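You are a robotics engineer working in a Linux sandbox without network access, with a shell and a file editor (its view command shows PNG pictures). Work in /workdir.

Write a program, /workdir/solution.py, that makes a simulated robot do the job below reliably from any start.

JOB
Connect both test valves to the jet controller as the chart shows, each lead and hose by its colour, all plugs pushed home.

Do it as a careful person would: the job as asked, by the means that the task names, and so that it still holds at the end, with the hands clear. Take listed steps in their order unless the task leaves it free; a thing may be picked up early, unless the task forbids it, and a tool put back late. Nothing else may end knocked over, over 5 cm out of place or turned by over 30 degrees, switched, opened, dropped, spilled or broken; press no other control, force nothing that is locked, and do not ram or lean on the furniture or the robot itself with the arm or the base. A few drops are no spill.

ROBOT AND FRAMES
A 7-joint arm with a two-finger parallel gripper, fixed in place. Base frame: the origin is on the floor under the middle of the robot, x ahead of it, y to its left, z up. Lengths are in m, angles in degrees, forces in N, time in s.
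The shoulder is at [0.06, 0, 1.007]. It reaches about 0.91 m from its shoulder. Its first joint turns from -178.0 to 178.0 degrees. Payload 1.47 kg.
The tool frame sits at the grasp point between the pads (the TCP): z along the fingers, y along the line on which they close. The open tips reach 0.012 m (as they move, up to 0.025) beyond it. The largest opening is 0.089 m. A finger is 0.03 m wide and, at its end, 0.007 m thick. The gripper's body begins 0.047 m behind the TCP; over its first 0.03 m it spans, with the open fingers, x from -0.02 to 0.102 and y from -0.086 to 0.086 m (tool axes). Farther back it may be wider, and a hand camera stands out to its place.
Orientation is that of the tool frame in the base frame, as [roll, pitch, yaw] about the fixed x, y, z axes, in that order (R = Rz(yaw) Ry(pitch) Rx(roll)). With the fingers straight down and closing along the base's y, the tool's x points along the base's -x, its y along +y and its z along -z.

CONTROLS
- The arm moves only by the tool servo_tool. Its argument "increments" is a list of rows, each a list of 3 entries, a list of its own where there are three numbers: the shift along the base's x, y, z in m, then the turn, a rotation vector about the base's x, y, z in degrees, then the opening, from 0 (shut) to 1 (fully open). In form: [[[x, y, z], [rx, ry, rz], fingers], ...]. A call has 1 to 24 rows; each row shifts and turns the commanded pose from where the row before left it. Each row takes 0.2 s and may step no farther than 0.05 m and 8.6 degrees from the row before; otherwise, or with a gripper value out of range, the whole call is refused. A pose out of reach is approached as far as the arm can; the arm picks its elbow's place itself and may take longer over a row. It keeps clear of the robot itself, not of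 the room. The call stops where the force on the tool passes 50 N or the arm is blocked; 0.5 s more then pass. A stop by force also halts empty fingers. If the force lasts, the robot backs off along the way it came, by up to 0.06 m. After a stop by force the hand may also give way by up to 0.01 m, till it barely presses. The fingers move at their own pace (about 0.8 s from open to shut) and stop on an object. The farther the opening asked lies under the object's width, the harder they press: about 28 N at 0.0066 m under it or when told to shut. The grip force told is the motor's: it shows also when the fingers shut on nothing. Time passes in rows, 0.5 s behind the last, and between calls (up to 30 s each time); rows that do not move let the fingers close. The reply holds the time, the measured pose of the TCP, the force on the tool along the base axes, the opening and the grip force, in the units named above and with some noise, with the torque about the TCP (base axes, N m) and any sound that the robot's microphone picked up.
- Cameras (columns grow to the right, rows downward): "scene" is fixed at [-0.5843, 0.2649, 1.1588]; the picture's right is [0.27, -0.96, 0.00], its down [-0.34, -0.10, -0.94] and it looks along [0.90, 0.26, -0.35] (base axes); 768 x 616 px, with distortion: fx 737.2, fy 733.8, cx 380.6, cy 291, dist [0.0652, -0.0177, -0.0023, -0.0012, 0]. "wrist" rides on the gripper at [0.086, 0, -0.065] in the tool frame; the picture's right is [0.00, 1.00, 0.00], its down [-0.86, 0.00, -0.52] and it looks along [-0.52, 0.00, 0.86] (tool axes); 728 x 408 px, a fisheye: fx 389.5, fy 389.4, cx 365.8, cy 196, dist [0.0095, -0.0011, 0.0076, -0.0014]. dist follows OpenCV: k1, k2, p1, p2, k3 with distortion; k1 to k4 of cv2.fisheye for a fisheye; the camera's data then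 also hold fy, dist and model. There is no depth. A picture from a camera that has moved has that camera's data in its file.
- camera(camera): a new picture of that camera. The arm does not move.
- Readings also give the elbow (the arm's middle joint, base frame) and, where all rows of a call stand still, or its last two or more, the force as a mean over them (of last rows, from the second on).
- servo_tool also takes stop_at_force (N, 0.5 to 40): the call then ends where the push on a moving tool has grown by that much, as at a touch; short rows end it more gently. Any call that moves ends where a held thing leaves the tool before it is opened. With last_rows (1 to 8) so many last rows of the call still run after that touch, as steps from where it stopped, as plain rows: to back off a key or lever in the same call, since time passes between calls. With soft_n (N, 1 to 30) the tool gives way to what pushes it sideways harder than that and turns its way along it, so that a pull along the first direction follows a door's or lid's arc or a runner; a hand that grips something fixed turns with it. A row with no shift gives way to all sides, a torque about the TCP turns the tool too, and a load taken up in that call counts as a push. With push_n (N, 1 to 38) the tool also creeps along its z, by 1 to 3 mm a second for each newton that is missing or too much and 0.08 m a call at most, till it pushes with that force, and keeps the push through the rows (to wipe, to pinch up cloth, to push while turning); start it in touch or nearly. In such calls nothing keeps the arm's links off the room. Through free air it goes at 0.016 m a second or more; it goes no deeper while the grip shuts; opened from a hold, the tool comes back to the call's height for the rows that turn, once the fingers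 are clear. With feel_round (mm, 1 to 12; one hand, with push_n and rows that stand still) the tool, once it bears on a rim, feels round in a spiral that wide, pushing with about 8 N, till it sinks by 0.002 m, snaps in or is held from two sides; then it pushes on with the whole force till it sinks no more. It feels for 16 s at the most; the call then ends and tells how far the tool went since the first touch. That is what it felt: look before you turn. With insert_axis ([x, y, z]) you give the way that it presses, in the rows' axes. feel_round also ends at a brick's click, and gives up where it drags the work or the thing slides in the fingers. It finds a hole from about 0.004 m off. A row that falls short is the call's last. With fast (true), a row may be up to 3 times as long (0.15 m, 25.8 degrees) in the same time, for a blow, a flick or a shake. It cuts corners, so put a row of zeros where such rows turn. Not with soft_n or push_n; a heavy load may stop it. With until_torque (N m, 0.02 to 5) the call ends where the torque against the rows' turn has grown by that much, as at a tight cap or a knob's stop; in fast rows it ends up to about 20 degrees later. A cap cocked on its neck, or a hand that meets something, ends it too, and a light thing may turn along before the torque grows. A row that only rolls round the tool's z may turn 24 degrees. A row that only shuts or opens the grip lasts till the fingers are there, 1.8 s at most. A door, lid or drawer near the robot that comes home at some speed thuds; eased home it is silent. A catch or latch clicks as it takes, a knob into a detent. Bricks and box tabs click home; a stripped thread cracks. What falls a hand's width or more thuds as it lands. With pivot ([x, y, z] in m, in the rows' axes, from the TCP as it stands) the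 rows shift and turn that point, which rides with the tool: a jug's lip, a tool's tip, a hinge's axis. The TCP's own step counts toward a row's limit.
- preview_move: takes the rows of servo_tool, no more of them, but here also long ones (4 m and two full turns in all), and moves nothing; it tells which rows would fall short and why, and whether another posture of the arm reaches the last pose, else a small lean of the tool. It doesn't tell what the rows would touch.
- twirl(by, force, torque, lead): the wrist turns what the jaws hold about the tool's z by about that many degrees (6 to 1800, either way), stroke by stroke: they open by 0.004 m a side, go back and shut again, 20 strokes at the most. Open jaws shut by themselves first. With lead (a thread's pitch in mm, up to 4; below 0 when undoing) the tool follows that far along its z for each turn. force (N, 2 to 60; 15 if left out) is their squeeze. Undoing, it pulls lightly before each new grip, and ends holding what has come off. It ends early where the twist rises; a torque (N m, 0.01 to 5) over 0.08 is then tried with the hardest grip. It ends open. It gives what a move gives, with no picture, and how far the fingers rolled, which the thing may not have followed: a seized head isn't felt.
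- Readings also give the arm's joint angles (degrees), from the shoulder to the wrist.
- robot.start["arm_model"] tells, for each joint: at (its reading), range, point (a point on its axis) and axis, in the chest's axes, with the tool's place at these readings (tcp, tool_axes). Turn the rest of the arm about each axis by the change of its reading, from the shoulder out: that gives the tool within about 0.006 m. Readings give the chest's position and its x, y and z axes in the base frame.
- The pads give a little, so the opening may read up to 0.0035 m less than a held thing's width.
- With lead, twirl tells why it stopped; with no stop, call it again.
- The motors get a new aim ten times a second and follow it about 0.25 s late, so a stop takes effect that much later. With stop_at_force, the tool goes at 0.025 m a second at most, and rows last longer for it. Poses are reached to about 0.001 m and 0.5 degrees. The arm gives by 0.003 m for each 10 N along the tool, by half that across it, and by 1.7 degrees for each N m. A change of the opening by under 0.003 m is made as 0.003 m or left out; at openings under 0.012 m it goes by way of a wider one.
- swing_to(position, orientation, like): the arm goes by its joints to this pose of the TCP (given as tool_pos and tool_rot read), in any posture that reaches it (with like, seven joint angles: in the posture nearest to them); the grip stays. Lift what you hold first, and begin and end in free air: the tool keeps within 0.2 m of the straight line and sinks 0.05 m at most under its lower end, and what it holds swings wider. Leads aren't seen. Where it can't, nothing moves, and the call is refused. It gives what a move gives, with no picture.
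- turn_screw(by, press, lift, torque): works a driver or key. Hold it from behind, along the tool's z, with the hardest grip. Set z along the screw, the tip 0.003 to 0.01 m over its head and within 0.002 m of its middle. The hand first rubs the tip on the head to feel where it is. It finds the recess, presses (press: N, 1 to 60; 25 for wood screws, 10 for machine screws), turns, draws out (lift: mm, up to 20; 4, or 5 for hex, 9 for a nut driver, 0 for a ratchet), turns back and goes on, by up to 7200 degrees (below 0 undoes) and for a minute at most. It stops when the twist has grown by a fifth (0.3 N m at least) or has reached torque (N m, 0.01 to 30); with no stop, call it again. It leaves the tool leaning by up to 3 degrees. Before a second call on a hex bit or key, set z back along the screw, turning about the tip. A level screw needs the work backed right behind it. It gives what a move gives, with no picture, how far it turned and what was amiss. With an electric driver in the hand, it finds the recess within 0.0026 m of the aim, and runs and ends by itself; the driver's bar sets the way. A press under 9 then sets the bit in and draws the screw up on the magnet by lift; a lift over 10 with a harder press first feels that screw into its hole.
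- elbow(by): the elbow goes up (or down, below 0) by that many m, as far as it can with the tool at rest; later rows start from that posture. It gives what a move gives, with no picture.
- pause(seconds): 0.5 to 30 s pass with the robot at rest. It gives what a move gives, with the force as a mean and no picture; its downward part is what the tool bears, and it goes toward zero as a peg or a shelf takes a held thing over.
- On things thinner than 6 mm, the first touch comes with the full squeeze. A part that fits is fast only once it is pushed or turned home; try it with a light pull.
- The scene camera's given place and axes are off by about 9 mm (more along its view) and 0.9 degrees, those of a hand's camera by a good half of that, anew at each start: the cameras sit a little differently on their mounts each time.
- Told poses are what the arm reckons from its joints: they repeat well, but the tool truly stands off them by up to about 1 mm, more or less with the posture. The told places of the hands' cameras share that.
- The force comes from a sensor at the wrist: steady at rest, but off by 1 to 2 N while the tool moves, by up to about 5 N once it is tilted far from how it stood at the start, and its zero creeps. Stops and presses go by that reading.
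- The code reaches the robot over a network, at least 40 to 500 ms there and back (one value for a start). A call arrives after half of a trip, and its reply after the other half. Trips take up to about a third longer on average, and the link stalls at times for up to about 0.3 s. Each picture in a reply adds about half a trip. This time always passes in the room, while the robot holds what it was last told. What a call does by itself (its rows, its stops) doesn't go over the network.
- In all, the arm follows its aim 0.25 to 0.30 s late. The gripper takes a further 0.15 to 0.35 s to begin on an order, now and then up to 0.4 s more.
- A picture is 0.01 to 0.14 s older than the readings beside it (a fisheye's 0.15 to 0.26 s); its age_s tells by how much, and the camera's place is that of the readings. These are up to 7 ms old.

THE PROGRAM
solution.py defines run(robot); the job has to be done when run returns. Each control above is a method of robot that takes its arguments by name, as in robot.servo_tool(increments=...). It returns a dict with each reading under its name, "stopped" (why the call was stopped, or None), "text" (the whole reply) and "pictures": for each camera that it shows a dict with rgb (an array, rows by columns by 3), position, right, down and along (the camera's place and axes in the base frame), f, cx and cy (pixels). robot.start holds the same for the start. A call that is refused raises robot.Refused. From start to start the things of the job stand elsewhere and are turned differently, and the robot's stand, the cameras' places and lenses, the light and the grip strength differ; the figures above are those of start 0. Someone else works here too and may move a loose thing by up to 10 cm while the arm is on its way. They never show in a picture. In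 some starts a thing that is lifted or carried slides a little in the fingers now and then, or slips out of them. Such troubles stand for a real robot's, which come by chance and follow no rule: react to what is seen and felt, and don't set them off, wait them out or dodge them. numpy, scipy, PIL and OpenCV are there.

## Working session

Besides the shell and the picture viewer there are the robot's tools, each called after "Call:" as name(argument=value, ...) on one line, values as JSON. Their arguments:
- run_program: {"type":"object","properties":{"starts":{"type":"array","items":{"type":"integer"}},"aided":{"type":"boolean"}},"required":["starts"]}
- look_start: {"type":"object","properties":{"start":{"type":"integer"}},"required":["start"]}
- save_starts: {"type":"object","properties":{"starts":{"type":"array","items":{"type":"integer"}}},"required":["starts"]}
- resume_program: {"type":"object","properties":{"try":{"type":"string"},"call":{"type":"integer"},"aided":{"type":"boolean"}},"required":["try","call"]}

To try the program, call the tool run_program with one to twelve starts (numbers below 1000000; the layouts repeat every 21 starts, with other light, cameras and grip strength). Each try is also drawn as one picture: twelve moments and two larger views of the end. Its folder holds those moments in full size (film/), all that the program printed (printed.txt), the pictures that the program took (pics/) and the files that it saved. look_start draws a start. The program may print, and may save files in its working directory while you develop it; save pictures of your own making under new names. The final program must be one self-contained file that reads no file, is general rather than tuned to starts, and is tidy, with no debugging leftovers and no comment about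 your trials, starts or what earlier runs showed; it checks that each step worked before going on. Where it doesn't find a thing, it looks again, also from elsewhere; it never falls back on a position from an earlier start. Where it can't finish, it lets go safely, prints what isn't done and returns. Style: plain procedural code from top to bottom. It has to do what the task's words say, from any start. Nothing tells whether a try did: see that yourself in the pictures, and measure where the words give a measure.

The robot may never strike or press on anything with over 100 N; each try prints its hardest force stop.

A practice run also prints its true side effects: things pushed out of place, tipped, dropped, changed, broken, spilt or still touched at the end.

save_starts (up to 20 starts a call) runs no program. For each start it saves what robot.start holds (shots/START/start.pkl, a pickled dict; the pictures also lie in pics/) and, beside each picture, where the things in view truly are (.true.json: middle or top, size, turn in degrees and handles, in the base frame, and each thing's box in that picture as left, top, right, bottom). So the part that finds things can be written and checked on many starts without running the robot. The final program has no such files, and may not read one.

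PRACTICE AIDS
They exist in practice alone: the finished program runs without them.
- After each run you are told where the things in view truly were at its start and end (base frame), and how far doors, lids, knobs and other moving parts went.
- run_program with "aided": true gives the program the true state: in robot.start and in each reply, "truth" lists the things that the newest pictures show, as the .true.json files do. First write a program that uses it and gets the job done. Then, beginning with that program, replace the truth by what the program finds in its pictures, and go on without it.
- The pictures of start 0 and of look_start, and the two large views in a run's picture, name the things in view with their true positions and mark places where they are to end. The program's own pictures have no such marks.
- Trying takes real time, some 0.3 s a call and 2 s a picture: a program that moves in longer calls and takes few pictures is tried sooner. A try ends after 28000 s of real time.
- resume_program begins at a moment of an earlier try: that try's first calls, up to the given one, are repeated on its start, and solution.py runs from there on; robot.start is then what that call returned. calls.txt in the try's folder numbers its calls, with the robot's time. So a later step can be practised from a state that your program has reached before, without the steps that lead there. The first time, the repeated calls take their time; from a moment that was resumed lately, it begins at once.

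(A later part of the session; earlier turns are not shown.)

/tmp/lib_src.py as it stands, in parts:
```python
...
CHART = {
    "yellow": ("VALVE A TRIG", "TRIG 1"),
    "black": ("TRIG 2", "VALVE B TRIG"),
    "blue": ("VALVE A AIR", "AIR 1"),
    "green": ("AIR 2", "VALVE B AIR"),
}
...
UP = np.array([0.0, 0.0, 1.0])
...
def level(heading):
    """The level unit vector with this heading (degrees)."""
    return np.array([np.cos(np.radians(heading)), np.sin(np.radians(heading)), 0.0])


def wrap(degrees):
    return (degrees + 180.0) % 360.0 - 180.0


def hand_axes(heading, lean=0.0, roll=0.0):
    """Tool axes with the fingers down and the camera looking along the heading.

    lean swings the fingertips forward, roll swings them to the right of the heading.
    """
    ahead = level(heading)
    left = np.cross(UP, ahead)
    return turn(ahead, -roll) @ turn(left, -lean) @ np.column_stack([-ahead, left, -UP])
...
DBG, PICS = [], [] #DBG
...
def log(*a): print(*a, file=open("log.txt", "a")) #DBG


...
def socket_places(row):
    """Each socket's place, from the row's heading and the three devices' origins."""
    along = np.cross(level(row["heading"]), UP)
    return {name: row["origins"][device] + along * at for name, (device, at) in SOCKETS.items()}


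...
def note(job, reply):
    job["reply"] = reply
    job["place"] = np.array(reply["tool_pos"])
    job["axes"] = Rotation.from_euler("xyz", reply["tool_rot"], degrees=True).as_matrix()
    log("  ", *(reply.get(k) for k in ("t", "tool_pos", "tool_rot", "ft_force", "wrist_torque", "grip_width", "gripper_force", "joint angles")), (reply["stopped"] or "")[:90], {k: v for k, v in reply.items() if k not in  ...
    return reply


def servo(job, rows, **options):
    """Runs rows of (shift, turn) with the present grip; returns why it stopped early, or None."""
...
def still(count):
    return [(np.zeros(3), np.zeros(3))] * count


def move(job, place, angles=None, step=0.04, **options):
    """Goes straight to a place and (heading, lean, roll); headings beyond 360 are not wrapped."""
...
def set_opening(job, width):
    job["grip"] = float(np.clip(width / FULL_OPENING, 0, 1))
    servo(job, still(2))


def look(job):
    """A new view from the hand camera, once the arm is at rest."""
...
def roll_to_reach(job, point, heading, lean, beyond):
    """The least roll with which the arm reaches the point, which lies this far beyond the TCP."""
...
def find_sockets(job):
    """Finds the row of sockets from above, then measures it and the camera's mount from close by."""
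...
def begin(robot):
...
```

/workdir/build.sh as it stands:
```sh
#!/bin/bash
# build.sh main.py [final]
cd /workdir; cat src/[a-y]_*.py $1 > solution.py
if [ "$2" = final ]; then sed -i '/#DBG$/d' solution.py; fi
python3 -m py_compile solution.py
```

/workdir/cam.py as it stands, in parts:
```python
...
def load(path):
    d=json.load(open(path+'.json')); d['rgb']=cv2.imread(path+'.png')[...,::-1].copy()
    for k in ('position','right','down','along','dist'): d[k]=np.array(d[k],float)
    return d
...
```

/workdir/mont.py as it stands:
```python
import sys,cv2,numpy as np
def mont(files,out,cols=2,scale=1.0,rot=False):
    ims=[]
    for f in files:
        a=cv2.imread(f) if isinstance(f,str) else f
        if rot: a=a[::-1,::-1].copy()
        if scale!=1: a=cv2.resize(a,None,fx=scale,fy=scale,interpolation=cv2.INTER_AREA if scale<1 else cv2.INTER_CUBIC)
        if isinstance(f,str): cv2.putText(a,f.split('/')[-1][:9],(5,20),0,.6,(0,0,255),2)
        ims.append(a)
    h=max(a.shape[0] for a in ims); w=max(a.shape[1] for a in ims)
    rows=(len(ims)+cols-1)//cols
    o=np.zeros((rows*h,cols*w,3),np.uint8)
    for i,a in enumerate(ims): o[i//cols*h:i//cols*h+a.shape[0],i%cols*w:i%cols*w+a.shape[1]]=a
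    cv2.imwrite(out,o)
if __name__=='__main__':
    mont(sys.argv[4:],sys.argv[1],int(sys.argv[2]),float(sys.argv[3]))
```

View /workdir/v/a.png

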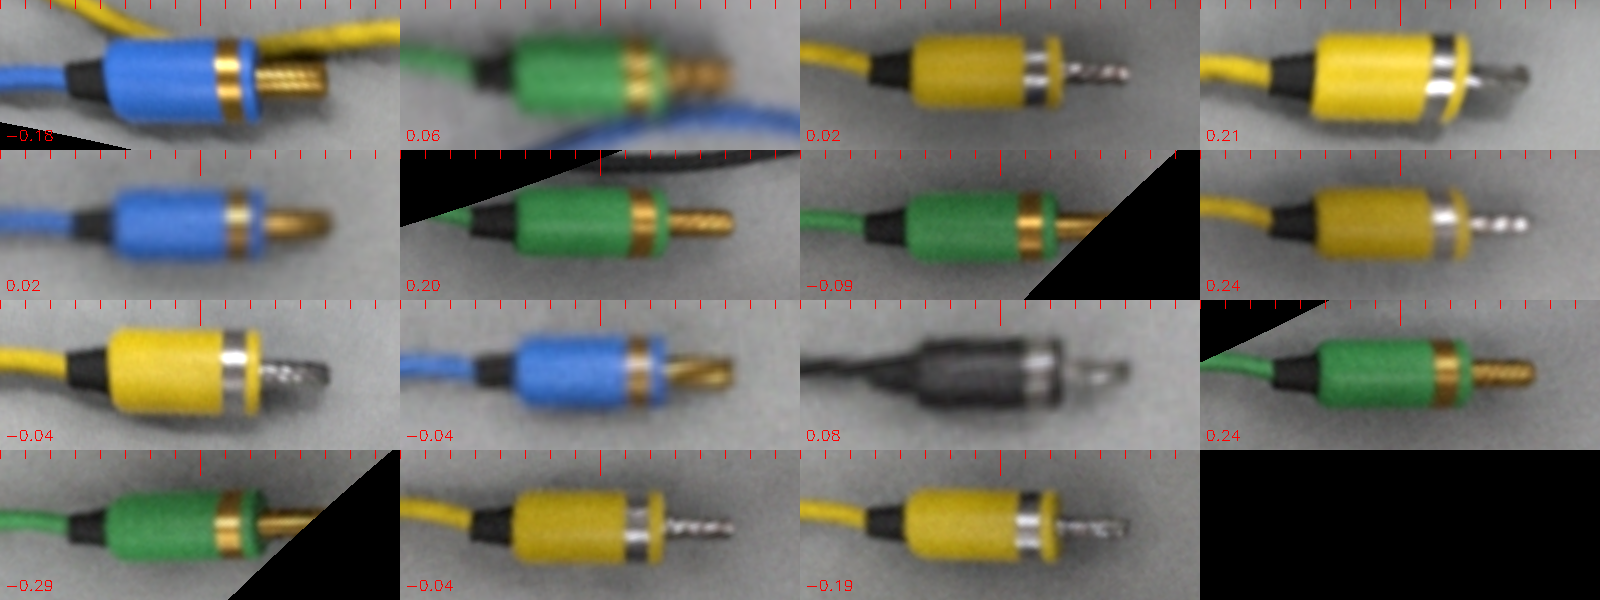

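```bash
cd /workdir; cat > x2.py <<'E'
def true_plugs(job,col):
    out=[]
    cab=[t for t in job["truth"] if col in t["name"] and "plug" not in t["name"]][0]
    for t in job["truth"]:
        if "plug" in t["name"] and col in t["name"]:
            c=np.array(t["centre"]); e=min(np.array(cab["corners"]),key=lambda e:np.linalg.norm(e-c))
            h=t["yaw"]-90
            if level(h)@(c-e)<0: h+=180
            az=np.degrees(np.arctan2(c[1],c[0]-.06))
            out.append((c+level(h)*.012,az+180+wrap(h-az-180)))
    return sorted(out,key=lambda p:p[1])
def settle(job,place,angles):
    for _ in range(4):
        move(job,place,angles)
        if np.linalg.norm(job["place"]-place)<0.0004: break
def scene(job): job["robot"].camera(camera="scene")
def do(job,plug,name):
    front,h=plug; a=level(h); g=front-a*.021; g[2]=0.765
    set_opening(job,0.03)
    move(job,g+0.1*UP,(h,0,0)); move(job,g+0.035*UP); job["tag"]="pre"; look(job)
    move(job,g+0.006*UP); move(job,g-0.003*UP,step=0.002,stop_at_force=3); z=job["place"][2]
    move(job,job["place"]+0.001*UP); look(job)
    set_opening(job,0); servo(job,still(3)); job["tag"]="held"; look(job)
    beyond=job["place"][2]-(z-0.0245+0.007)
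    move(job,job["place"]+0.08*UP,step=0.02); look(job); scene(job)
    S=socket_places(job["row"])[name]; n=level(job["row"]["heading"])
    roll=roll_to_reach(job,S-n*.021,job["row"]["heading"],0,beyond); ang=(job["row"]["heading"],0,roll)
    P=S-n*.021-hand_axes(*ang)[:,2]*beyond
    move(job,P-n*0.09+0.05*UP,ang,step=0.02); look(job); scene(job)
    move(job,P-n*0.045,ang,step=0.02); job["tag"]="near"; look(job)
    settle(job,P-n*0.018,ang); look(job)
    log("target",P)
    for k in range(9):
        st=servo(job,[(n*0.0025,np.zeros(3))]+still(2))
        if abs(job["reply"]["ft_force"][1])>30: break
    look(job)
    return P,n
def run(robot):
    job=begin(robot)
    try:
        job["tag"]="survey"
        find_sockets(job)
        move(job,np.array([0.25,0.38,1.1]),(90,0,0)); look(job)
        for col in ("yellow","green"):
          for i in (0,1):
            job["tag"]="over"; move(job,np.array([0.25,0.38,1.0]),(90,0,0)); look(job); scene(job)
            pl=[p for p in true_plugs(job,col) if p[0][2]<0.77][0]
            P,n=do(job,pl,CHART[col][1-i])
            servo(job,[(-n*0.001,np.zeros(3))]*3+still(2))
            set_opening(job,0.026); servo(job,still(3)); move(job,job["place"]-job["axes"][:,2]*0.04); look(job); scene(job)
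            move(job,job["place"]+0.06*UP)
    finally:
        pickle.dump((PICS,{k:v for k,v in job.items() if k!="robot"}),open("pics.pkl","wb"))
E
./build.sh x2.py
```

```text
(no output)
```

Call:
run_program(starts=[0], aided=true)

```text
start 0: the program ran to its end; ended at 251 s after 244 calls; force stops 2, the hardest at 74 N; side effects: none; picture: runs/006_start0/film.png
truly, at the start (base frame, m): blue air hose middle [0.123, 0.517, 0.743]; blue hose plug middle [-0.125, 0.514, 0.747], turned 90.0 degrees; blue hose plug middle [0.371, 0.534, 0.747], turned 97.0 degrees; black trigger lead middle [0.239, 0.401, 0.743]; black plug middle [0.011, 0.377, 0.747], turned 96.0 degrees; black plug middle [0.469, 0.422, 0.747], turned 96.0 degrees; green air hose middle [0.323, 0.494, 0.743]; green hose plug middle [0.111, 0.493, 0.747], turned 88.0 degrees; green hose plug middle [0.536, 0.496, 0.747], turned -90.0 degrees; yellow trigger lead middle [0.261, 0.548, 0.743]; yellow plug middle [0.067, 0.544, 0.747], turned 91.0 degrees; yellow plug middle [0.455, 0.547, 0.747], turned 91.0 degrees
truly, at the end (base frame, m): blue air hose middle [0.123, 0.517, 0.743]; blue hose plug middle [-0.125, 0.514, 0.747], turned 89.0 degrees; blue hose plug middle [0.371, 0.533, 0.747], turned 97.0 degrees; black trigger lead middle [0.239, 0.401, 0.743]; black plug middle [0.011, 0.377, 0.747], turned 96.0 degrees; black plug middle [0.469, 0.422, 0.747], turned 96.0 degrees; green air hose middle [0.366, 0.47, 0.76]; green hose plug middle [0.322, 0.568, 0.785], turned 180.0 degrees; green hose plug middle [0.532, 0.497, 0.747], turned -96.0 degrees; yellow trigger lead middle [0.261, 0.547, 0.743]; yellow plug middle [0.067, 0.543, 0.747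], turned 90.0 degrees; yellow plug middle [0.456, 0.544, 0.747], turned -91.0 degrees
```

```bash
cd /workdir; cat > lg.py <<'E'
import sys,re
L=open(sys.argv[1]+'/log.txt').read().split('\n'); a,b=float(sys.argv[2]),float(sys.argv[3]); t=0; prev=None
for l in L:
    m=re.match(r'\s+([\d.]+) \[(.*?)\] \[(.*?)\] \[(.*?)\] \[(.*?)\] (\S+) (\S+) \[(.*?)\] ?(.*)',l)
    if m:
        t=float(m[1]); 
        p=[float(x)*1000 for x in m[2].split(',')]; j=m[8].split(', ')
        key=(m[2],m[6])
        l=f"{t:.0f} {p[0]:.1f} {p[1]:.1f} {p[2]:.1f} r {m[3].replace(',','')} F {m[4].replace(',','')} T {m[5].replace(',','')} w{float(m[6])*1000:.1f} g{m[7]} j7 {j[6]} {m[9].replace('{}','')}"
        if prev and max(abs(x-y) for x,y in zip(p,prev[0]))<.25 and abs(float(m[6])-prev[1])<.0003 and m[9].strip()=='{}' and len(sys.argv)<5: continue
        prev=(p,float(m[6]))
    if a<=t<=b: print(l)
E
python3 lg.py runs/006_start0 42 100
```

```text
43 249.7 380.3 999.6 r 179.7 -0.1 -89.8 F -0.2 -0.3 0.2 T 0.06 -0.03 0.0 w88.9 g0.0 j7 146.1  
44 249.9 380.2 1000.1 r 179.8 0.0 -89.8 F 0.1 -0.2 0.0 T 0.03 0.01 0.0 w88.9 g0.2 j7 146.1  {'mean force': [-0.03, -0.26, 0.03]}
PIC 9 over
46 250.4 380.3 999.9 r -180.0 0.1 -90.1 F -0.4 -0.1 0.0 T 0.01 -0.05 0.0 w29.6 g0.1 j7 146.4  {'mean force': [-0.16, -0.17, -0.06]}
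49 76.2 544.4 864.8 r 179.7 0.0 1.1 F -0.4 -0.3 -0.1 T 0.04 -0.05 0.01 w29.6 g0.0 j7 104.9  
50 75.7 544.5 804.1 r -178.9 0.0 1.1 F 0.3 -4.9 8.7 T 0.55 -0.07 -0.04 w28.9 g0.1 j7 109.3  
51 75.7 544.5 804.0 r -178.7 0.0 1.1 F 0.0 -4.6 8.2 T 0.53 -0.06 -0.04 w28.9 g0.0 j7 109.4  {'mean force': [0.04, -4.51, 8.33]}
PIC 10 pre
52 75.9 546.9 802.4 r -175.4 -0.6 0.8 F 1.2 -10.6 5.5 T 0.54 -0.01 -0.13 w28.1 g0.1 j7 111.1 stopped in row 1: the force on the tool passed its limit at 74 N (the readings are from af {'stops so far': '1, the hardest at 74 N', 'stopped in row 1': 'the force on the tool passed its limit at 74 N (the readings are from after the stop); the commanded pose is now the measured one'}
53 75.9 546.5 802.9 r -176.2 -0.8 0.7 F 0.6 -10.7 5.3 T 0.54 -0.05 -0.04 w28.1 g0.1 j7 110.9 stopped in row 2: the force on the tool changed by as much as was asked; the commanded pos {'stops so far': '1, the hardest at 74 N', 'stopped in row 2': "the force on the tool changed by as much as was asked; the commanded pose now lies on the row's line, as far along as the tool got"}
54 75.7 545.3 805.3 r -179.7 0.1 1.2 F 1.5 -17.0 11.1 T 0.94 -0.06 -0.08 w27.0 g0.0 j7 108.3  {'stops so far': '1, the hardest at 74 N'}
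55 75.7 545.3 805.2 r -179.6 0.1 1.2 F 1.4 -16.7 10.7 T 0.91 -0.05 -0.08 w27.4 g0.1 j7 108.4  {'mean force': [1.36, -16.69, 10.77], 'stops so far': '1, the hardest at 74 N'}
PIC 11 pre
56 75.8 549.2 803.9 r 179.3 0.4 1.2 F -0.1 -0.3 0.1 T 0.04 -0.02 0.0 w0.0 g22.1 j7 108.0  {'mean force': [0.29, -4.54, 2.8], 'stops so far': '1, the hardest at 74 N'}
58 75.8 549.2 803.9 r 179.3 0.3 1.2 F -0.1 -0.1 0.2 T 0.02 -0.01 0.0 w0.0 g22.2 j7 108.0  {'mean force': [-0.12, -0.16, 0.12], 'stops so far': '1, the hardest at 74 N'}
59 75.8 549.2 803.9 r 179.3 0.3 1.2 F -0.1 -0.2 0.1 T 0.04 -0.02 0.0 w0.0 g22.1 j7 108.0  {'mean force': [-0.11, -0.18, 0.13], 'stops so far': '1, the hardest at 74 N'}
PIC 12 held
60 75.5 548.9 883.7 r 179.6 -0.2 1.1 F -0.1 -0.2 -0.3 T 0.05 -0.01 0.01 w0.0 g22.2 j7 103.8  {'stops so far': '1, the hardest at 74 N'}
61 75.4 549.1 883.5 r 179.5 -0.2 1.1 F 0.0 -0.4 -0.3 T 0.07 0.0 0.0 w0.0 g21.9 j7 103.9  {'mean force': [-0.03, -0.34, -0.28], 'stops so far': '1, the hardest at 74 N'}
PIC 13 held
65 179.0 472.7 853.9 r -180.0 0.1 -90.3 F -0.4 -0.2 -0.4 T 0.03 -0.07 0.0 w0.0 g21.4 j7 173.9  {'stops so far': '1, the hardest at 74 N'}
66 178.8 472.9 854.0 r -180.0 0.1 -90.2 F -0.6 -0.2 -0.1 T 0.03 -0.08 0.01 w0.0 g21.5 j7 173.9  {'mean force': [-0.45, -0.24, -0.1], 'stops so far': '1, the hardest at 74 N'}
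PIC 14 held
67 177.1 518.4 803.4 r -179.7 0.0 -90.1 F -0.1 0.0 0.3 T 0.01 -0.01 0.0 w0.0 g22.2 j7 175.5  {'stops so far': '1, the hardest at 74 N'}
68 177.1 517.9 803.6 r -179.7 0.1 -90.1 F 0.0 -0.3 0.2 T 0.06 0.01 0.0 w0.0 g22.0 j7 175.6  {'mean force': [0.05, -0.29, 0.21], 'stops so far': '1, the hardest at 74 N'}
PIC 15 near
69 178.1 545.1 804.1 r 179.8 -0.1 -90.1 F -0.1 -0.2 -0.2 T 0.03 -0.01 0.01 w0.0 g22.6 j7 175.8  {'stops so far': '1, the hardest at 74 N'}
70 176.9 544.3 804.2 r -179.6 0.1 -89.6 F -0.1 -0.6 -0.1 T 0.09 -0.01 0.0 w0.0 g22.4 j7 175.9  {'stops so far': '1, the hardest at 74 N'}
71 178.3 545.6 804.6 r 179.9 -0.1 -90.2 F 0.0 -0.3 0.0 T 0.04 -0.01 0.01 w0.0 g22.1 j7 174.7  {'stops so far': '1, the hardest at 74 N'}
72 177.8 545.7 804.6 r 179.9 -0.1 -90.1 F -0.2 -0.3 0.0 T 0.04 -0.01 0.0 w0.0 g22.2 j7 174.7  {'stops so far': '1, the hardest at 74 N'}
73 177.9 545.7 804.5 r 179.9 -0.1 -90.1 F -0.1 -0.4 0.1 T 0.05 -0.01 0.0 w0.0 g22.3 j7 174.7  {'mean force': [-0.16, -0.32, 0.1], 'stops so far': '1, the hardest at 74 N'}
PIC 16 near
target [0.17768813 0.56300345 0.80409459]
74 177.4 547.5 804.1 r 179.9 -0.1 -90.1 F 0.1 -0.3 -0.1 T 0.06 0.02 0.0 w0.0 g22.6 j7 174.8  {'mean force': [0.01, -0.27, -0.03], 'stops so far': '1, the hardest at 74 N'}
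75 177.7 550.0 804.0 r 179.9 -0.1 -90.1 F -0.1 -0.2 -0.1 T 0.03 -0.02 0.0 w0.0 g22.1 j7 173.9  {'mean force': [-0.02, -0.12, -0.12], 'stops so far': '1, the hardest at 74 N'}
76 177.6 552.7 803.7 r 179.9 -0.1 -90.1 F 0.1 -0.3 0.0 T 0.04 0.01 0.01 w0.0 g22.1 j7 174.0  {'mean force': [-0.03, -0.2, -0.1], 'stops so far': '1, the hardest at 74 N'}
78 177.7 554.8 803.9 r 179.9 -0.1 -90.1 F 0.0 -0.5 -0.1 T 0.08 0.0 0.0 w0.0 g22.0 j7 174.0  {'mean force': [0.05, -0.36, -0.01], 'stops so far': '1, the hardest at 74 N'}
79 178.4 557.2 803.9 r 179.9 -0.1 -90.1 F -0.1 -0.5 -0.1 T 0.08 -0.01 0.0 w0.0 g22.1 j7 174.0  {'mean force': [-0.06, -0.41, -0.04], 'stops so far': '1, the hardest at 74 N'}
80 177.6 560.2 803.9 r 179.9 -0.1 -90.1 F 0.0 -0.4 -0.1 T 0.06 -0.01 0.0 w0.0 g22.1 j7 174.2  {'mean force': [-0.05, -0.31, -0.05], 'stops so far': '1, the hardest at 74 N'}
81 178.0 562.2 804.0 r 179.9 -0.1 -90.1 F 0.0 -0.3 0.0 T 0.04 0.0 0.01 w0.0 g22.2 j7 174.2  {'mean force': [0.03, -0.24, -0.06], 'stops so far': '1, the hardest at 74 N'}
82 177.1 565.1 804.1 r 179.9 -0.1 -90.1 F -0.2 -0.4 0.1 T 0.07 -0.02 0.0 w0.0 g22.0 j7 174.3  {'mean force': [-0.05, -0.26, 0.11], 'stops so far': '1, the hardest at 74 N'}
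84 178.0 567.2 803.9 r 179.9 -0.1 -90.1 F -0.2 -0.2 0.0 T 0.04 -0.02 0.01 w0.0 g22.0 j7 173.4  {'mean force': [-0.09, -0.26, -0.1], 'stops so far': '1, the hardest at 74 N'}
85 178.0 567.1 803.9 r 179.9 -0.1 -90.1 F -0.3 -0.3 -0.1 T 0.04 -0.05 0.02 w0.0 g22.5 j7 173.4  {'mean force': [-0.22, -0.24, -0.09], 'stops so far': '1, the hardest at 74 N'}
PIC 17 near
86 177.3 564.5 803.9 r 179.9 -0.1 -90.1 F 0.1 -0.2 -0.2 T 0.02 0.03 0.01 w0.0 g22.0 j7 173.4  {'mean force': [-0.01, -0.26, -0.14], 'stops so far': '1, the hardest at 74 N'}
88 177.3 564.5 803.9 r 179.9 -0.1 -90.1 F 0.0 -0.3 -0.1 T 0.04 0.0 0.0 w25.8 g0.1 j7 173.4  {'mean force': [-0.01, -0.2, -0.15], 'stops so far': '1, the hardest at 74 N'}
89 177.2 564.5 803.9 r 179.9 -0.1 -90.1 F 0.0 -0.3 -0.1 T 0.04 0.0 0.0 w25.8 g0.1 j7 173.4  {'mean force': [0.0, -0.21, -0.14], 'stops so far': '1, the hardest at 74 N'}
90 178.1 563.7 843.3 r -180.0 0.2 -90.1 F -0.1 -0.3 0.0 T 0.04 -0.02 0.01 w25.8 g0.0 j7 172.7  {'stops so far': '1, the hardest at 74 N'}
91 177.7 564.6 844.0 r -180.0 0.2 -90.1 F -0.1 -0.4 0.0 T 0.06 -0.01 0.01 w25.8 g0.0 j7 172.7  {'mean force': [-0.15, -0.36, -0.03], 'stops so far': '1, the hardest at 74 N'}
PIC 18 near
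92 178.0 564.6 903.4 r 179.9 0.0 -89.6 F -0.1 -0.2 -0.5 T 0.02 -0.01 0.01 w25.8 g0.1 j7 171.4  {'stops so far': '1, the hardest at 74 N'}
94 249.6 378.9 1000.5 r -179.8 0.0 -90.1 F 0.0 -0.1 0.1 T 0.02 0.01 0.01 w25.8 g0.0 j7 152.7  {'stops so far': '1, the hardest at 74 N'}
95 249.4 379.4 1000.1 r -179.8 -0.1 -90.1 F -0.2 0.0 0.0 T 0.01 -0.02 0.01 w25.8 g0.1 j7 152.7  {'mean force': [-0.07, 0.07, 0.04], 'stops so far': '1, the hardest at 74 N'}
PIC 19 over
96 249.4 379.4 1000.1 r -179.8 -0.1 -90.1 F -0.1 0.0 0.1 T 0.01 -0.01 0.01 w30.0 g0.1 j7 152.7  {'mean force': [-0.07, 0.05, 0.04], 'stops so far': '1, the hardest at 74 N'}
100 77.2 545.8 865.3 r 179.7 0.2 0.9 F 0.1 -0.2 0.6 T 0.03 0.01 0.01 w30.0 g0.0 j7 93.9  {'stops so far': '1, the hardest at 74 N'}
```

View /workdir/runs/006_start0/film.png

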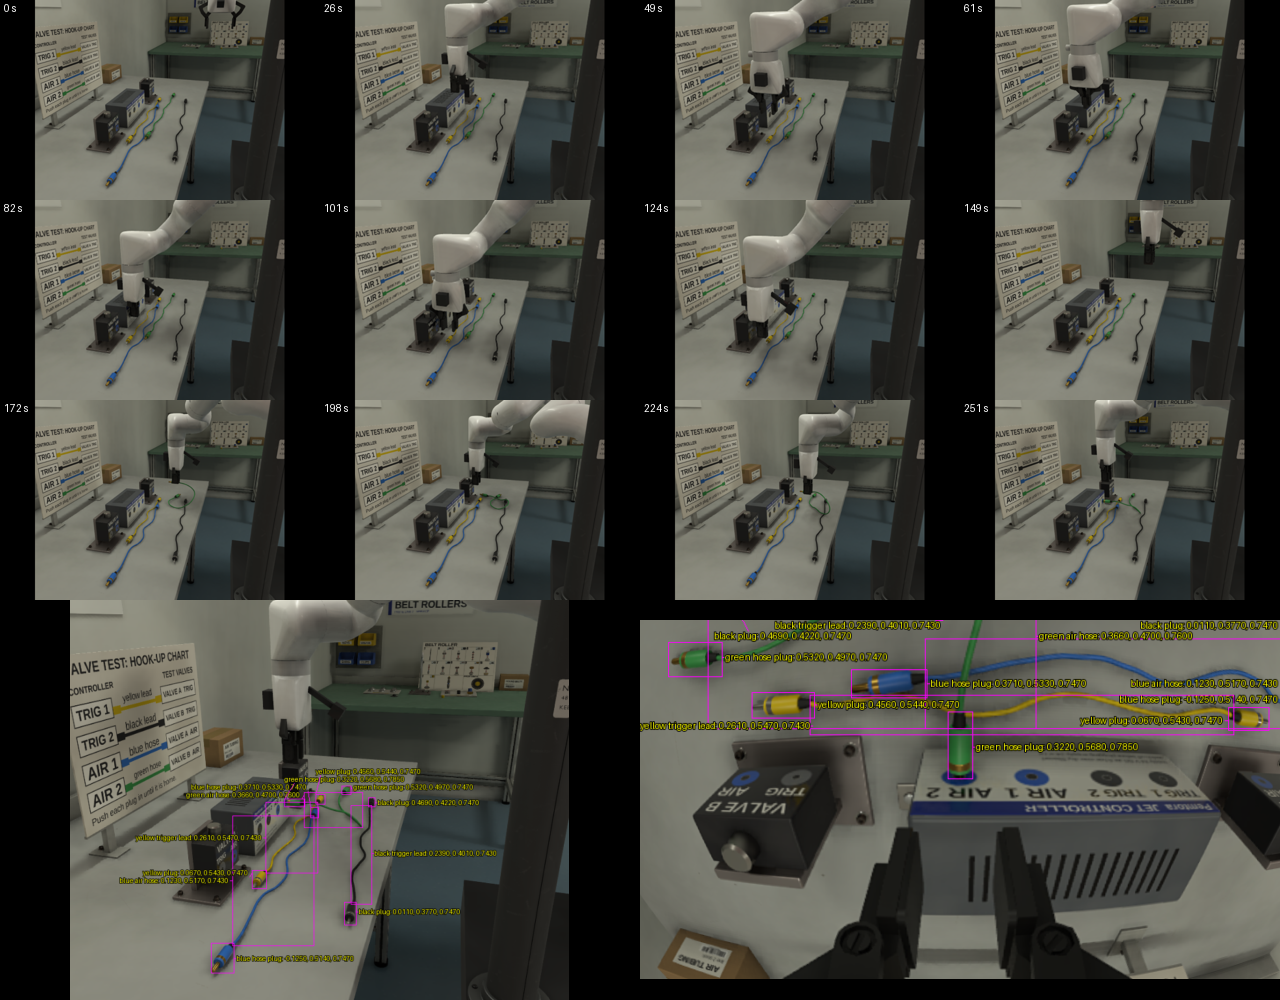

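```bash
cd /workdir; python3 - <<'E'
s=open('lg.py').read()
s=s.replace("        key=(m[2],m[6])\n","        ex=re.sub(r\"'mean force': \\[.*?\\],? ?|'stops so far': '.*?',? ?|'stopped in row.*?[\\\"'][,}]\",'',m[9]).replace('{}','').replace('stopped in row','STOP')[:150]\n").replace("{m[9].replace('{}','')}","{ex}").replace("m[9].strip()=='{}'","not ex.strip()")
open('lg.py','w').write(s)
E
python3 lg.py runs/006_start0 156 197 | cut -c1-170; python3 lg.py runs/006_start0 225 251 | cut -c1-170
cat > pv.py <<'E'
import sys,pickle,cv2
from mont import mont
P,job=pickle.load(open(sys.argv[1]+'/pics.pkl','rb')); ims=[]
for k in sys.argv[4:]:
    a=P[int(k)]['rgb'][...,::-1].copy(); a=cv2.convertScaleAbs(a,alpha=1.4); cv2.putText(a,k+' '+str(P[int(k)]['tag']),(5,20),0,.7,(0,0,255),2); ims.append(a)
mont(ims,'v/a.png',int(sys.argv[2]),float(sys.argv[3]))
E
```

```text
156 120.3 492.6 800.5 r 179.9 0.0 -2.2 F -0.2 -0.2 0.0 T 0.04 -0.02 0.01 w30.0 g0.1 j7 73.3  
PIC 30 pre
157 119.9 493.1 770.7 r 179.9 0.0 -1.7 F 0.2 0.1 0.1 T -0.01 0.03 0.01 w30.0 g0.0 j7 71.0  
158 120.1 493.3 768.3 r 180.0 0.0 -1.7 F 0.0 -0.2 0.8 T 0.02 -0.03 0.0 w30.0 g0.1 j7 70.8 STOP 4: the force on the tool changed by as much as was asked; the commanded pos
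159 119.0 492.6 769.2 r 180.0 0.0 -2.2 F 0.0 -0.1 0.1 T 0.03 0.01 0.01 w30.0 g0.0 j7 71.4  
160 119.7 492.3 769.1 r 180.0 0.0 -2.2 F -0.1 -0.1 0.1 T 0.03 0.0 0.01 w30.0 g0.0 j7 71.4  
PIC 31 pre
162 119.7 492.2 769.1 r 180.0 0.0 -2.2 F 0.0 0.0 0.2 T 0.0 0.01 0.01 w13.7 g27.7 j7 71.4  
PIC 32 held
166 119.8 492.7 848.6 r 179.9 0.0 -2.2 F -0.1 0.0 -0.1 T 0.0 -0.01 0.01 w13.7 g27.7 j7 77.3  
PIC 33 held
171 476.0 472.7 853.8 r -176.8 -0.2 -89.7 F -0.1 -0.5 0.1 T 0.07 0.0 0.01 w13.7 g28.3 j7 121.3  
172 475.7 472.8 853.9 r -176.8 -0.2 -89.7 F -0.2 -0.2 -0.1 T 0.04 -0.02 0.0 w13.7 g27.4 j7 121.3  
PIC 34 held
174 476.4 518.2 804.0 r -177.1 0.1 -90.1 F 0.3 -0.3 -0.1 T 0.04 0.02 0.01 w13.7 g28.2 j7 125.0  
175 476.2 517.7 803.8 r -177.1 0.1 -90.1 F -0.1 -0.2 -0.1 T 0.04 -0.02 0.01 w13.7 g27.9 j7 125.0  
PIC 35 near
176 474.9 545.2 803.6 r -177.2 0.0 -90.2 F 0.1 0.0 -0.3 T 0.0 0.02 0.01 w13.7 g28.2 j7 128.4  
177 475.7 545.6 803.7 r -176.6 0.2 -89.6 F -0.3 -0.2 0.0 T 0.03 -0.04 0.01 w13.7 g27.7 j7 127.9  
178 476.2 544.4 803.6 r -177.1 0.1 -90.1 F -0.1 -0.1 0.0 T 0.02 -0.01 0.01 w13.7 g28.0 j7 128.3  
178 474.6 545.2 803.3 r -177.0 -0.5 -90.1 F 0.1 -0.1 -0.2 T 0.02 0.02 0.0 w13.7 g28.3 j7 128.7  
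179 474.9 545.3 803.6 r -177.0 -0.4 -90.1 F 0.2 0.0 -0.2 T 0.0 0.02 0.01 w13.7 g27.7 j7 128.7  
PIC 36 near
target [0.47553201 0.56313213 0.80361212]
181 475.2 548.0 803.6 r -177.0 -0.4 -90.1 F -0.3 -0.2 -0.3 T 0.03 -0.05 0.01 w13.7 g28.3 j7 129.1  
182 474.7 549.8 803.3 r -177.0 -0.5 -90.1 F -0.2 -1.3 -0.4 T -0.03 -0.01 0.01 w13.7 g27.6 j7 129.4  
183 475.7 550.0 803.5 r -177.0 -0.8 -90.2 F -1.6 -6.8 1.3 T -0.08 0.01 0.07 w13.7 g28.1 j7 129.7  
184 476.4 550.2 802.7 r -177.1 -1.1 -90.3 F -1.8 -10.4 2.0 T -0.16 0.02 0.05 w13.7 g28.3 j7 130.1  
185 476.9 550.3 802.6 r -177.2 -1.4 -90.3 F -4.0 -15.3 3.1 T -0.22 0.07 0.1 w13.7 g28.0 j7 130.3  
187 477.5 550.2 802.4 r -177.3 -1.7 -90.4 F -5.3 -20.0 4.2 T -0.25 0.07 0.15 w13.7 g28.2 j7 130.6  
188 478.4 550.6 801.7 r -177.3 -1.9 -90.4 F -5.3 -22.5 4.6 T -0.29 0.1 0.17 w13.7 g28.2 j7 130.8  
189 478.8 550.9 801.1 r -177.4 -2.2 -90.5 F -6.6 -25.9 4.9 T -0.35 0.12 0.19 w13.7 g27.8 j7 131.1  
190 479.0 551.4 800.8 r -177.5 -2.7 -90.6 F -7.2 -30.3 5.2 T -0.54 0.15 0.23 w14.1 g28.1 j7 131.7  
PIC 37 near
193 479.2 551.2 800.3 r -177.3 -2.3 -90.6 F -4.6 -24.7 3.3 T -0.45 0.14 0.14 w13.7 g27.5 j7 131.4  
195 478.9 551.2 800.2 r -177.3 -2.4 -90.6 F 0.0 -0.1 0.0 T 0.02 0.01 0.0 w25.5 g0.0 j7 131.4  
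226 321.8 517.9 804.4 r -179.7 0.0 -89.6 F 0.0 -0.2 0.0 T 0.04 0.0 0.01 w13.7 g27.9 j7 133.8  
227 321.3 517.5 804.3 r -179.7 0.0 -89.6 F -0.1 -0.2 0.0 T 0.04 -0.01 0.0 w13.7 g27.9 j7 133.8  
PIC 45 near
228 321.9 545.7 804.0 r 179.8 -0.1 -90.1 F 0.1 -0.4 0.0 T 0.08 0.03 0.0 w13.7 g27.8 j7 135.3  
229 322.1 544.8 804.1 r 179.8 -0.1 -90.1 F -0.1 -0.3 -0.1 T 0.05 -0.02 0.0 w13.7 g28.3 j7 135.3  
229 321.5 545.1 804.0 r -179.7 0.0 -90.1 F -0.1 -0.1 0.1 T 0.05 0.0 0.01 w13.7 g28.0 j7 135.5  
PIC 46 near
target [0.32168813 0.56303788 0.80399459]
232 321.8 547.4 803.7 r -179.7 0.0 -90.1 F -0.3 -0.3 -0.2 T 0.05 -0.04 0.01 w13.7 g27.3 j7 135.6  
233 321.2 549.4 803.4 r -179.7 0.0 -90.1 F -0.5 -0.2 0.0 T 0.03 -0.07 0.0 w13.7 g28.0 j7 135.8  
234 321.6 552.2 803.6 r -179.7 -0.1 -90.1 F 0.1 -2.2 0.4 T 0.03 -0.01 0.0 w13.7 g27.4 j7 136.1  
235 321.7 553.1 803.4 r -179.7 -0.2 -90.2 F 0.0 -4.4 1.2 T -0.02 0.0 0.0 w13.7 g27.5 j7 136.3  
236 321.9 554.0 803.6 r -179.8 -0.3 -90.1 F -1.6 -8.9 2.7 T -0.02 0.04 0.06 w13.7 g27.6 j7 136.4  
238 321.7 557.4 803.6 r -179.8 -0.3 -90.2 F -0.9 -7.7 1.8 T -0.02 -0.02 0.03 w13.7 g27.8 j7 136.7  
239 321.8 557.8 803.7 r -179.9 -0.5 -90.2 F -2.3 -12.1 4.0 T -0.04 0.0 0.07 w13.7 g28.1 j7 136.8  
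240 322.0 558.4 803.9 r -180.0 -0.7 -90.1 F -3.8 -16.8 6.0 T -0.04 0.06 0.13 w13.7 g27.1 j7 136.9  
241 321.8 559.2 804.0 r 179.9 -0.9 -90.2 F -4.7 -21.2 7.4 T -0.1 0.08 0.15 w13.7 g28.3 j7 137.1  
PIC 47 near
246 321.6 559.1 803.8 r -179.9 -0.6 -90.2 F -0.1 -0.3 0.0 T 0.08 -0.02 0.01 w26.2 g0.0 j7 137.1  
248 321.6 564.6 844.3 r -179.9 1.0 -89.7 F -0.2 -0.4 0.1 T 0.08 -0.02 0.01 w26.2 g0.0 j7 137.5  
250 321.5 564.4 843.5 r -179.9 0.9 -89.7 F -0.3 -0.3 0.2 T 0.06 -0.05 0.0 w26.2 g0.0 j7 137.5  
PIC 48 near
251 321.4 564.3 902.9 r 180.0 -0.1 -89.8 F -0.4 -0.2 -0.4 T 0.04 -0.05 0.01 w26.2 g0.0 j7 140.0  
```

```bash
cd /workdir; python3 pv.py runs/006_start0 2 1 31 32 35 36 45 46 47 48; grep -n "" runs/006_start0/calls.txt | sed -n '222,244p' | tr '\n' ';'
```

```text
222:222 228.6 s servo_tool;223:223 229.4 s servo_tool;224:224 230.4 s pause;225:225 230.5 s camera;226:226 231.7 s servo_tool;227:227 232.9 s servo_tool;228:228 234.1 s servo_tool;229:229 235.3 s servo_tool;230:230 236.5 s servo_tool;231:231 237.7 s servo_tool;232:232 238.9 s servo_tool;233:233 240.1 s servo_tool;234:234 241.2 s servo_tool;235:235 242.3 s pause;236:236 242.4 s camera;237:237 244.0 s servo_tool;238:238 246.2 s servo_tool;239:239 247.4 s servo_tool;240:240 248.5 s servo_tool;241:241 249.5 s pause;242:242 249.6 s camera;243:243 249.7 s camera;244:244 250.7 s servo_tool;
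```

View /workdir/v/a.png

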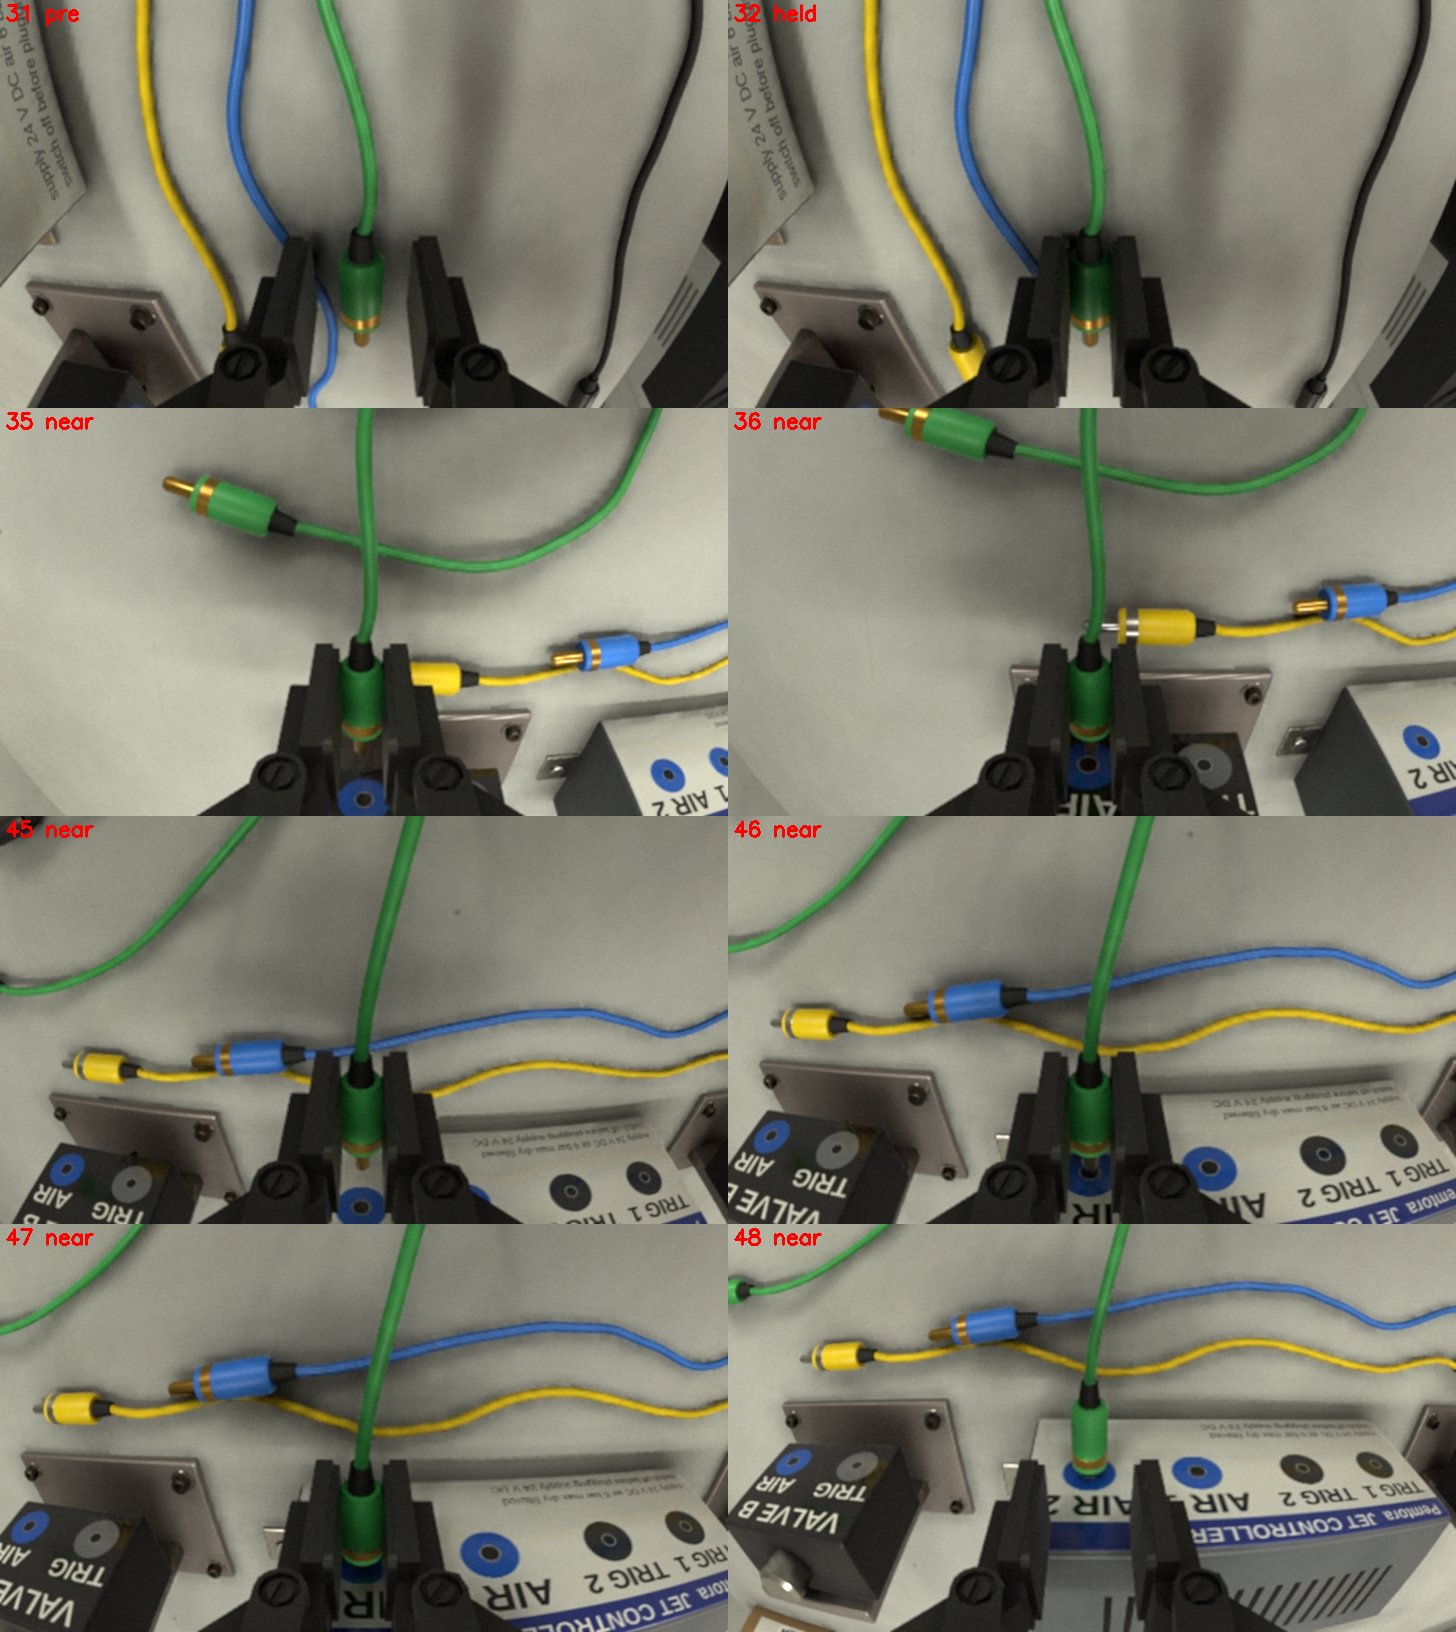

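```bash
cd /workdir; python3 - <<'E'
s=open('x2.py').read()
open('xlib.py','w').write(s[:s.index('def run')]+'''
def resume(robot,run,angles,grip):
    _,job=pickle.load(open(f"/workdir/runs/{run}/pics.pkl","rb")); job["robot"]=robot; job["angles"]=np.array(angles,float); job["grip"]=grip
    note(job,robot.pause(seconds=0.5)); return job
def save(job): pickle.dump((PICS,{k:v for k,v in job.items() if k!="robot"}),open("pics.pkl","wb"))
''')
E
cat xlib.py > x3.py; cat >> x3.py <<'E'
def run(robot):
    job=resume(robot,"006_start0",(90,0,0),0.0); n=level(90)
    for k in range(12):
        st=servo(job,[(n*0.002,np.zeros(3))]+still(2)); log(job["reply"]["text"].split("\n")[-1])
        if abs(job["reply"]["ft_force"][1])>42: break
    look(job)
    for k in range(16):
        st=servo(job,[(-n*0.002,np.zeros(3))]+still(2))
        if job["reply"]["ft_force"][1]>4: break
    look(job); save(job)
E
./build.sh x3.py
```

```text
(no output)
```

Call:
resume_program(try="006_start0", call=234, aided=true)

```text
start 0: the program ran to its end; ended at 259 s after 17 calls; force stops 3, the hardest at 74 N; side effects: green hose a is still touched; picture: runs/007_start0/film.png
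truly, at the start (base frame, m): blue air hose middle [0.123, 0.517, 0.743]; blue hose plug middle [-0.125, 0.514, 0.747], turned 90.0 degrees; blue hose plug middle [0.371, 0.534, 0.747], turned 97.0 degrees; black trigger lead middle [0.239, 0.401, 0.743]; black plug middle [0.011, 0.377, 0.747], turned 96.0 degrees; black plug middle [0.469, 0.422, 0.747], turned 96.0 degrees; green air hose middle [0.323, 0.494, 0.743]; green hose plug middle [0.111, 0.493, 0.747], turned 88.0 degrees; green hose plug middle [0.536, 0.496, 0.747], turned -90.0 degrees; yellow trigger lead middle [0.261, 0.548, 0.743]; yellow plug middle [0.067, 0.544, 0.747], turned 91.0 degrees; yellow plug middle [0.455, 0.547, 0.747], turned 91.0 degrees
truly, at the end (base frame, m): blue air hose middle [0.123, 0.517, 0.743]; blue hose plug middle [-0.125, 0.514, 0.747], turned 89.0 degrees; blue hose plug middle [0.371, 0.533, 0.747], turned 97.0 degrees; black trigger lead middle [0.239, 0.401, 0.743]; black plug middle [0.011, 0.377, 0.747], turned 96.0 degrees; black plug middle [0.469, 0.422, 0.747], turned 96.0 degrees; green air hose middle [0.366, 0.47, 0.759]; green hose plug middle [0.322, 0.569, 0.784], turned -179.0 degrees; green hose plug middle [0.532, 0.497, 0.747], turned -96.0 degrees; yellow trigger lead middle [0.261, 0.547, 0.743]; yellow plug middle [0.067, 0.543, 0.747], turned 90.0 degrees; yellow plug middle [0.456, 0.544, 0.747], turned -91.0 degrees
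```

```bash
cd /workdir; python3 lg.py runs/007_start0 0 300 all | grep -v '^mean\|^chest\|^stops'| cut -c1-200
```

```text
242 321.9 559.1 804.1 r 179.9 -0.9 -90.2 F -4.7 -21.2 7.2 T -0.09 0.07 0.15 w13.7 g28.0 j7 137.1  
244 321.9 559.9 803.5 r 179.9 -1.1 -90.2 F -5.4 -24.0 7.9 T -0.12 0.06 0.16 w13.7 g27.4 j7 137.3  
245 322.1 560.7 802.6 r 179.8 -1.3 -90.1 F -6.8 -26.3 8.2 T -0.24 0.11 0.22 w14.1 g28.1 j7 137.4  
246 322.1 561.1 802.4 r 179.7 -1.6 -90.2 F -7.0 -29.2 8.7 T -0.34 0.09 0.22 w14.1 g28.1 j7 137.6  
247 322.1 561.4 802.2 r 179.7 -1.8 -90.2 F -7.3 -30.9 8.6 T -0.39 0.07 0.23 w14.1 g28.2 j7 137.8  
248 322.2 562.1 801.8 r 179.6 -2.1 -90.1 F -9.0 -34.1 9.6 T -0.51 0.07 0.27 w14.1 g27.6 j7 137.9  
250 322.0 563.3 801.1 r 179.6 -2.3 -90.1 F -9.2 -36.2 10.3 T -0.55 0.08 0.28 w14.1 g27.5 j7 138.1  
251 322.2 564.3 800.9 r 179.6 -2.5 -90.2 F -9.1 -37.5 10.9 T -0.6 0.1 0.3 w14.1 g28.0 j7 138.3  
252 322.1 567.7 800.3 r 179.6 -2.4 -90.2 F -8.2 -34.7 7.2 T -0.52 0.11 0.25 w13.7 g27.8 j7 138.5  
253 322.0 567.9 800.2 r 179.6 -2.5 -90.3 F -8.8 -38.2 8.4 T -0.54 0.09 0.28 w13.7 g28.5 j7 138.7  
254 322.0 568.1 800.2 r 179.6 -2.3 -90.1 F -10.6 -45.2 9.5 T 0.05 0.01 0.49 w13.7 g27.5 j7 138.5  
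256 322.1 568.2 799.8 r 179.7 -1.4 -90.0 F -2.1 -6.7 2.9 T 0.13 -0.03 0.05 w13.7 g28.4 j7 137.9 the force on the tool passed its limit at 50 N (the readings are from after the stop); the 
PIC 0 near
257 322.0 568.1 799.9 r 179.7 -1.5 -90.0 F -0.1 1.8 1.7 T 0.05 -0.06 0.02 w13.7 g28.4 j7 137.9  
258 322.0 568.1 799.8 r 179.8 -1.3 -89.9 F 0.6 6.3 0.2 T 0.06 -0.06 0.01 w13.7 g27.7 j7 137.8  
259 322.0 568.1 799.8 r 179.8 -1.3 -89.9 F 0.5 6.3 0.4 T 0.06 -0.06 0.01 w13.7 g28.0 j7 137.8  
PIC 1 near
```

```bash
cd /workdir; cat xlib.py > x3.py; cat >> x3.py <<'E'
def tp(job):
    look(job); log([ (t["centre"],t["yaw"],t["tilt"]) for t in job["truth"] if t["name"]=="green hose plug" and t["centre"][2]>.77])
def run(robot):
    job=resume(robot,"006_start0",(90,0,0),0.0); n=level(90); R0=hand_axes(90)
    p0=job["place"].copy()
    servo(job,[(n*0.003,np.zeros(3))]*3+still(2))
    for k in range(22):
        F=np.array(job["reply"]["mean force"]); lat=F-n*(F@n)
        rv=Rotation.from_matrix(R0@job["axes"].T).as_rotvec(degrees=True)
        st=servo(job,[(n*0.0012+lat*0.00015,rv*0.7)]+still(2))
        if abs(job["reply"]["ft_force"][1])>30: break
    tp(job)
    for k in range(20):
        F=np.array(job["reply"]["mean force"]); lat=F-n*(F@n)
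        rv=Rotation.from_matrix(R0@job["axes"].T).as_rotvec(degrees=True)
        st=servo(job,[(-n*0.0015+lat*0.00015,rv*0.7)]+still(2))
        if job["place"][1]<0.549 or F[1]>28: break
    tp(job)
    save(job)
E
./build.sh x3.py
```

```text
(no output)
```

Call:
resume_program(try="006_start0", call=225, aided=true)

```text
start 0: the program ran to its end; ended at 286 s after 48 calls; force stops 2, the hardest at 74 N; side effects: green hose a is still touched; picture: runs/008_start0/film.png
truly, at the start (base frame, m): blue air hose middle [0.123, 0.517, 0.743]; blue hose plug middle [-0.125, 0.514, 0.747], turned 90.0 degrees; blue hose plug middle [0.371, 0.534, 0.747], turned 97.0 degrees; black trigger lead middle [0.239, 0.401, 0.743]; black plug middle [0.011, 0.377, 0.747], turned 96.0 degrees; black plug middle [0.469, 0.422, 0.747], turned 96.0 degrees; green air hose middle [0.323, 0.494, 0.743]; green hose plug middle [0.111, 0.493, 0.747], turned 88.0 degrees; green hose plug middle [0.536, 0.496, 0.747], turned -90.0 degrees; yellow trigger lead middle [0.261, 0.548, 0.743]; yellow plug middle [0.067, 0.544, 0.747], turned 91.0 degrees; yellow plug middle [0.455, 0.547, 0.747], turned 91.0 degrees
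truly, at the end (base frame, m): blue air hose middle [0.123, 0.517, 0.743]; blue hose plug middle [-0.125, 0.514, 0.747], turned 89.0 degrees; blue hose plug middle [0.371, 0.533, 0.747], turned 97.0 degrees; black trigger lead middle [0.239, 0.401, 0.743]; black plug middle [0.011, 0.377, 0.747], turned 96.0 degrees; black plug middle [0.469, 0.422, 0.747], turned 96.0 degrees; green air hose middle [0.365, 0.469, 0.759]; green hose plug middle [0.322, 0.564, 0.785], turned -180.0 degrees; green hose plug middle [0.532, 0.497, 0.747], turned -96.0 degrees; yellow trigger lead middle [0.261, 0.547, 0.743]; yellow plug middle [0.067, 0.543, 0.747], turned 90.0 degrees; yellow plug middle [0.456, 0.544, 0.747], turned -91.0 degrees
```

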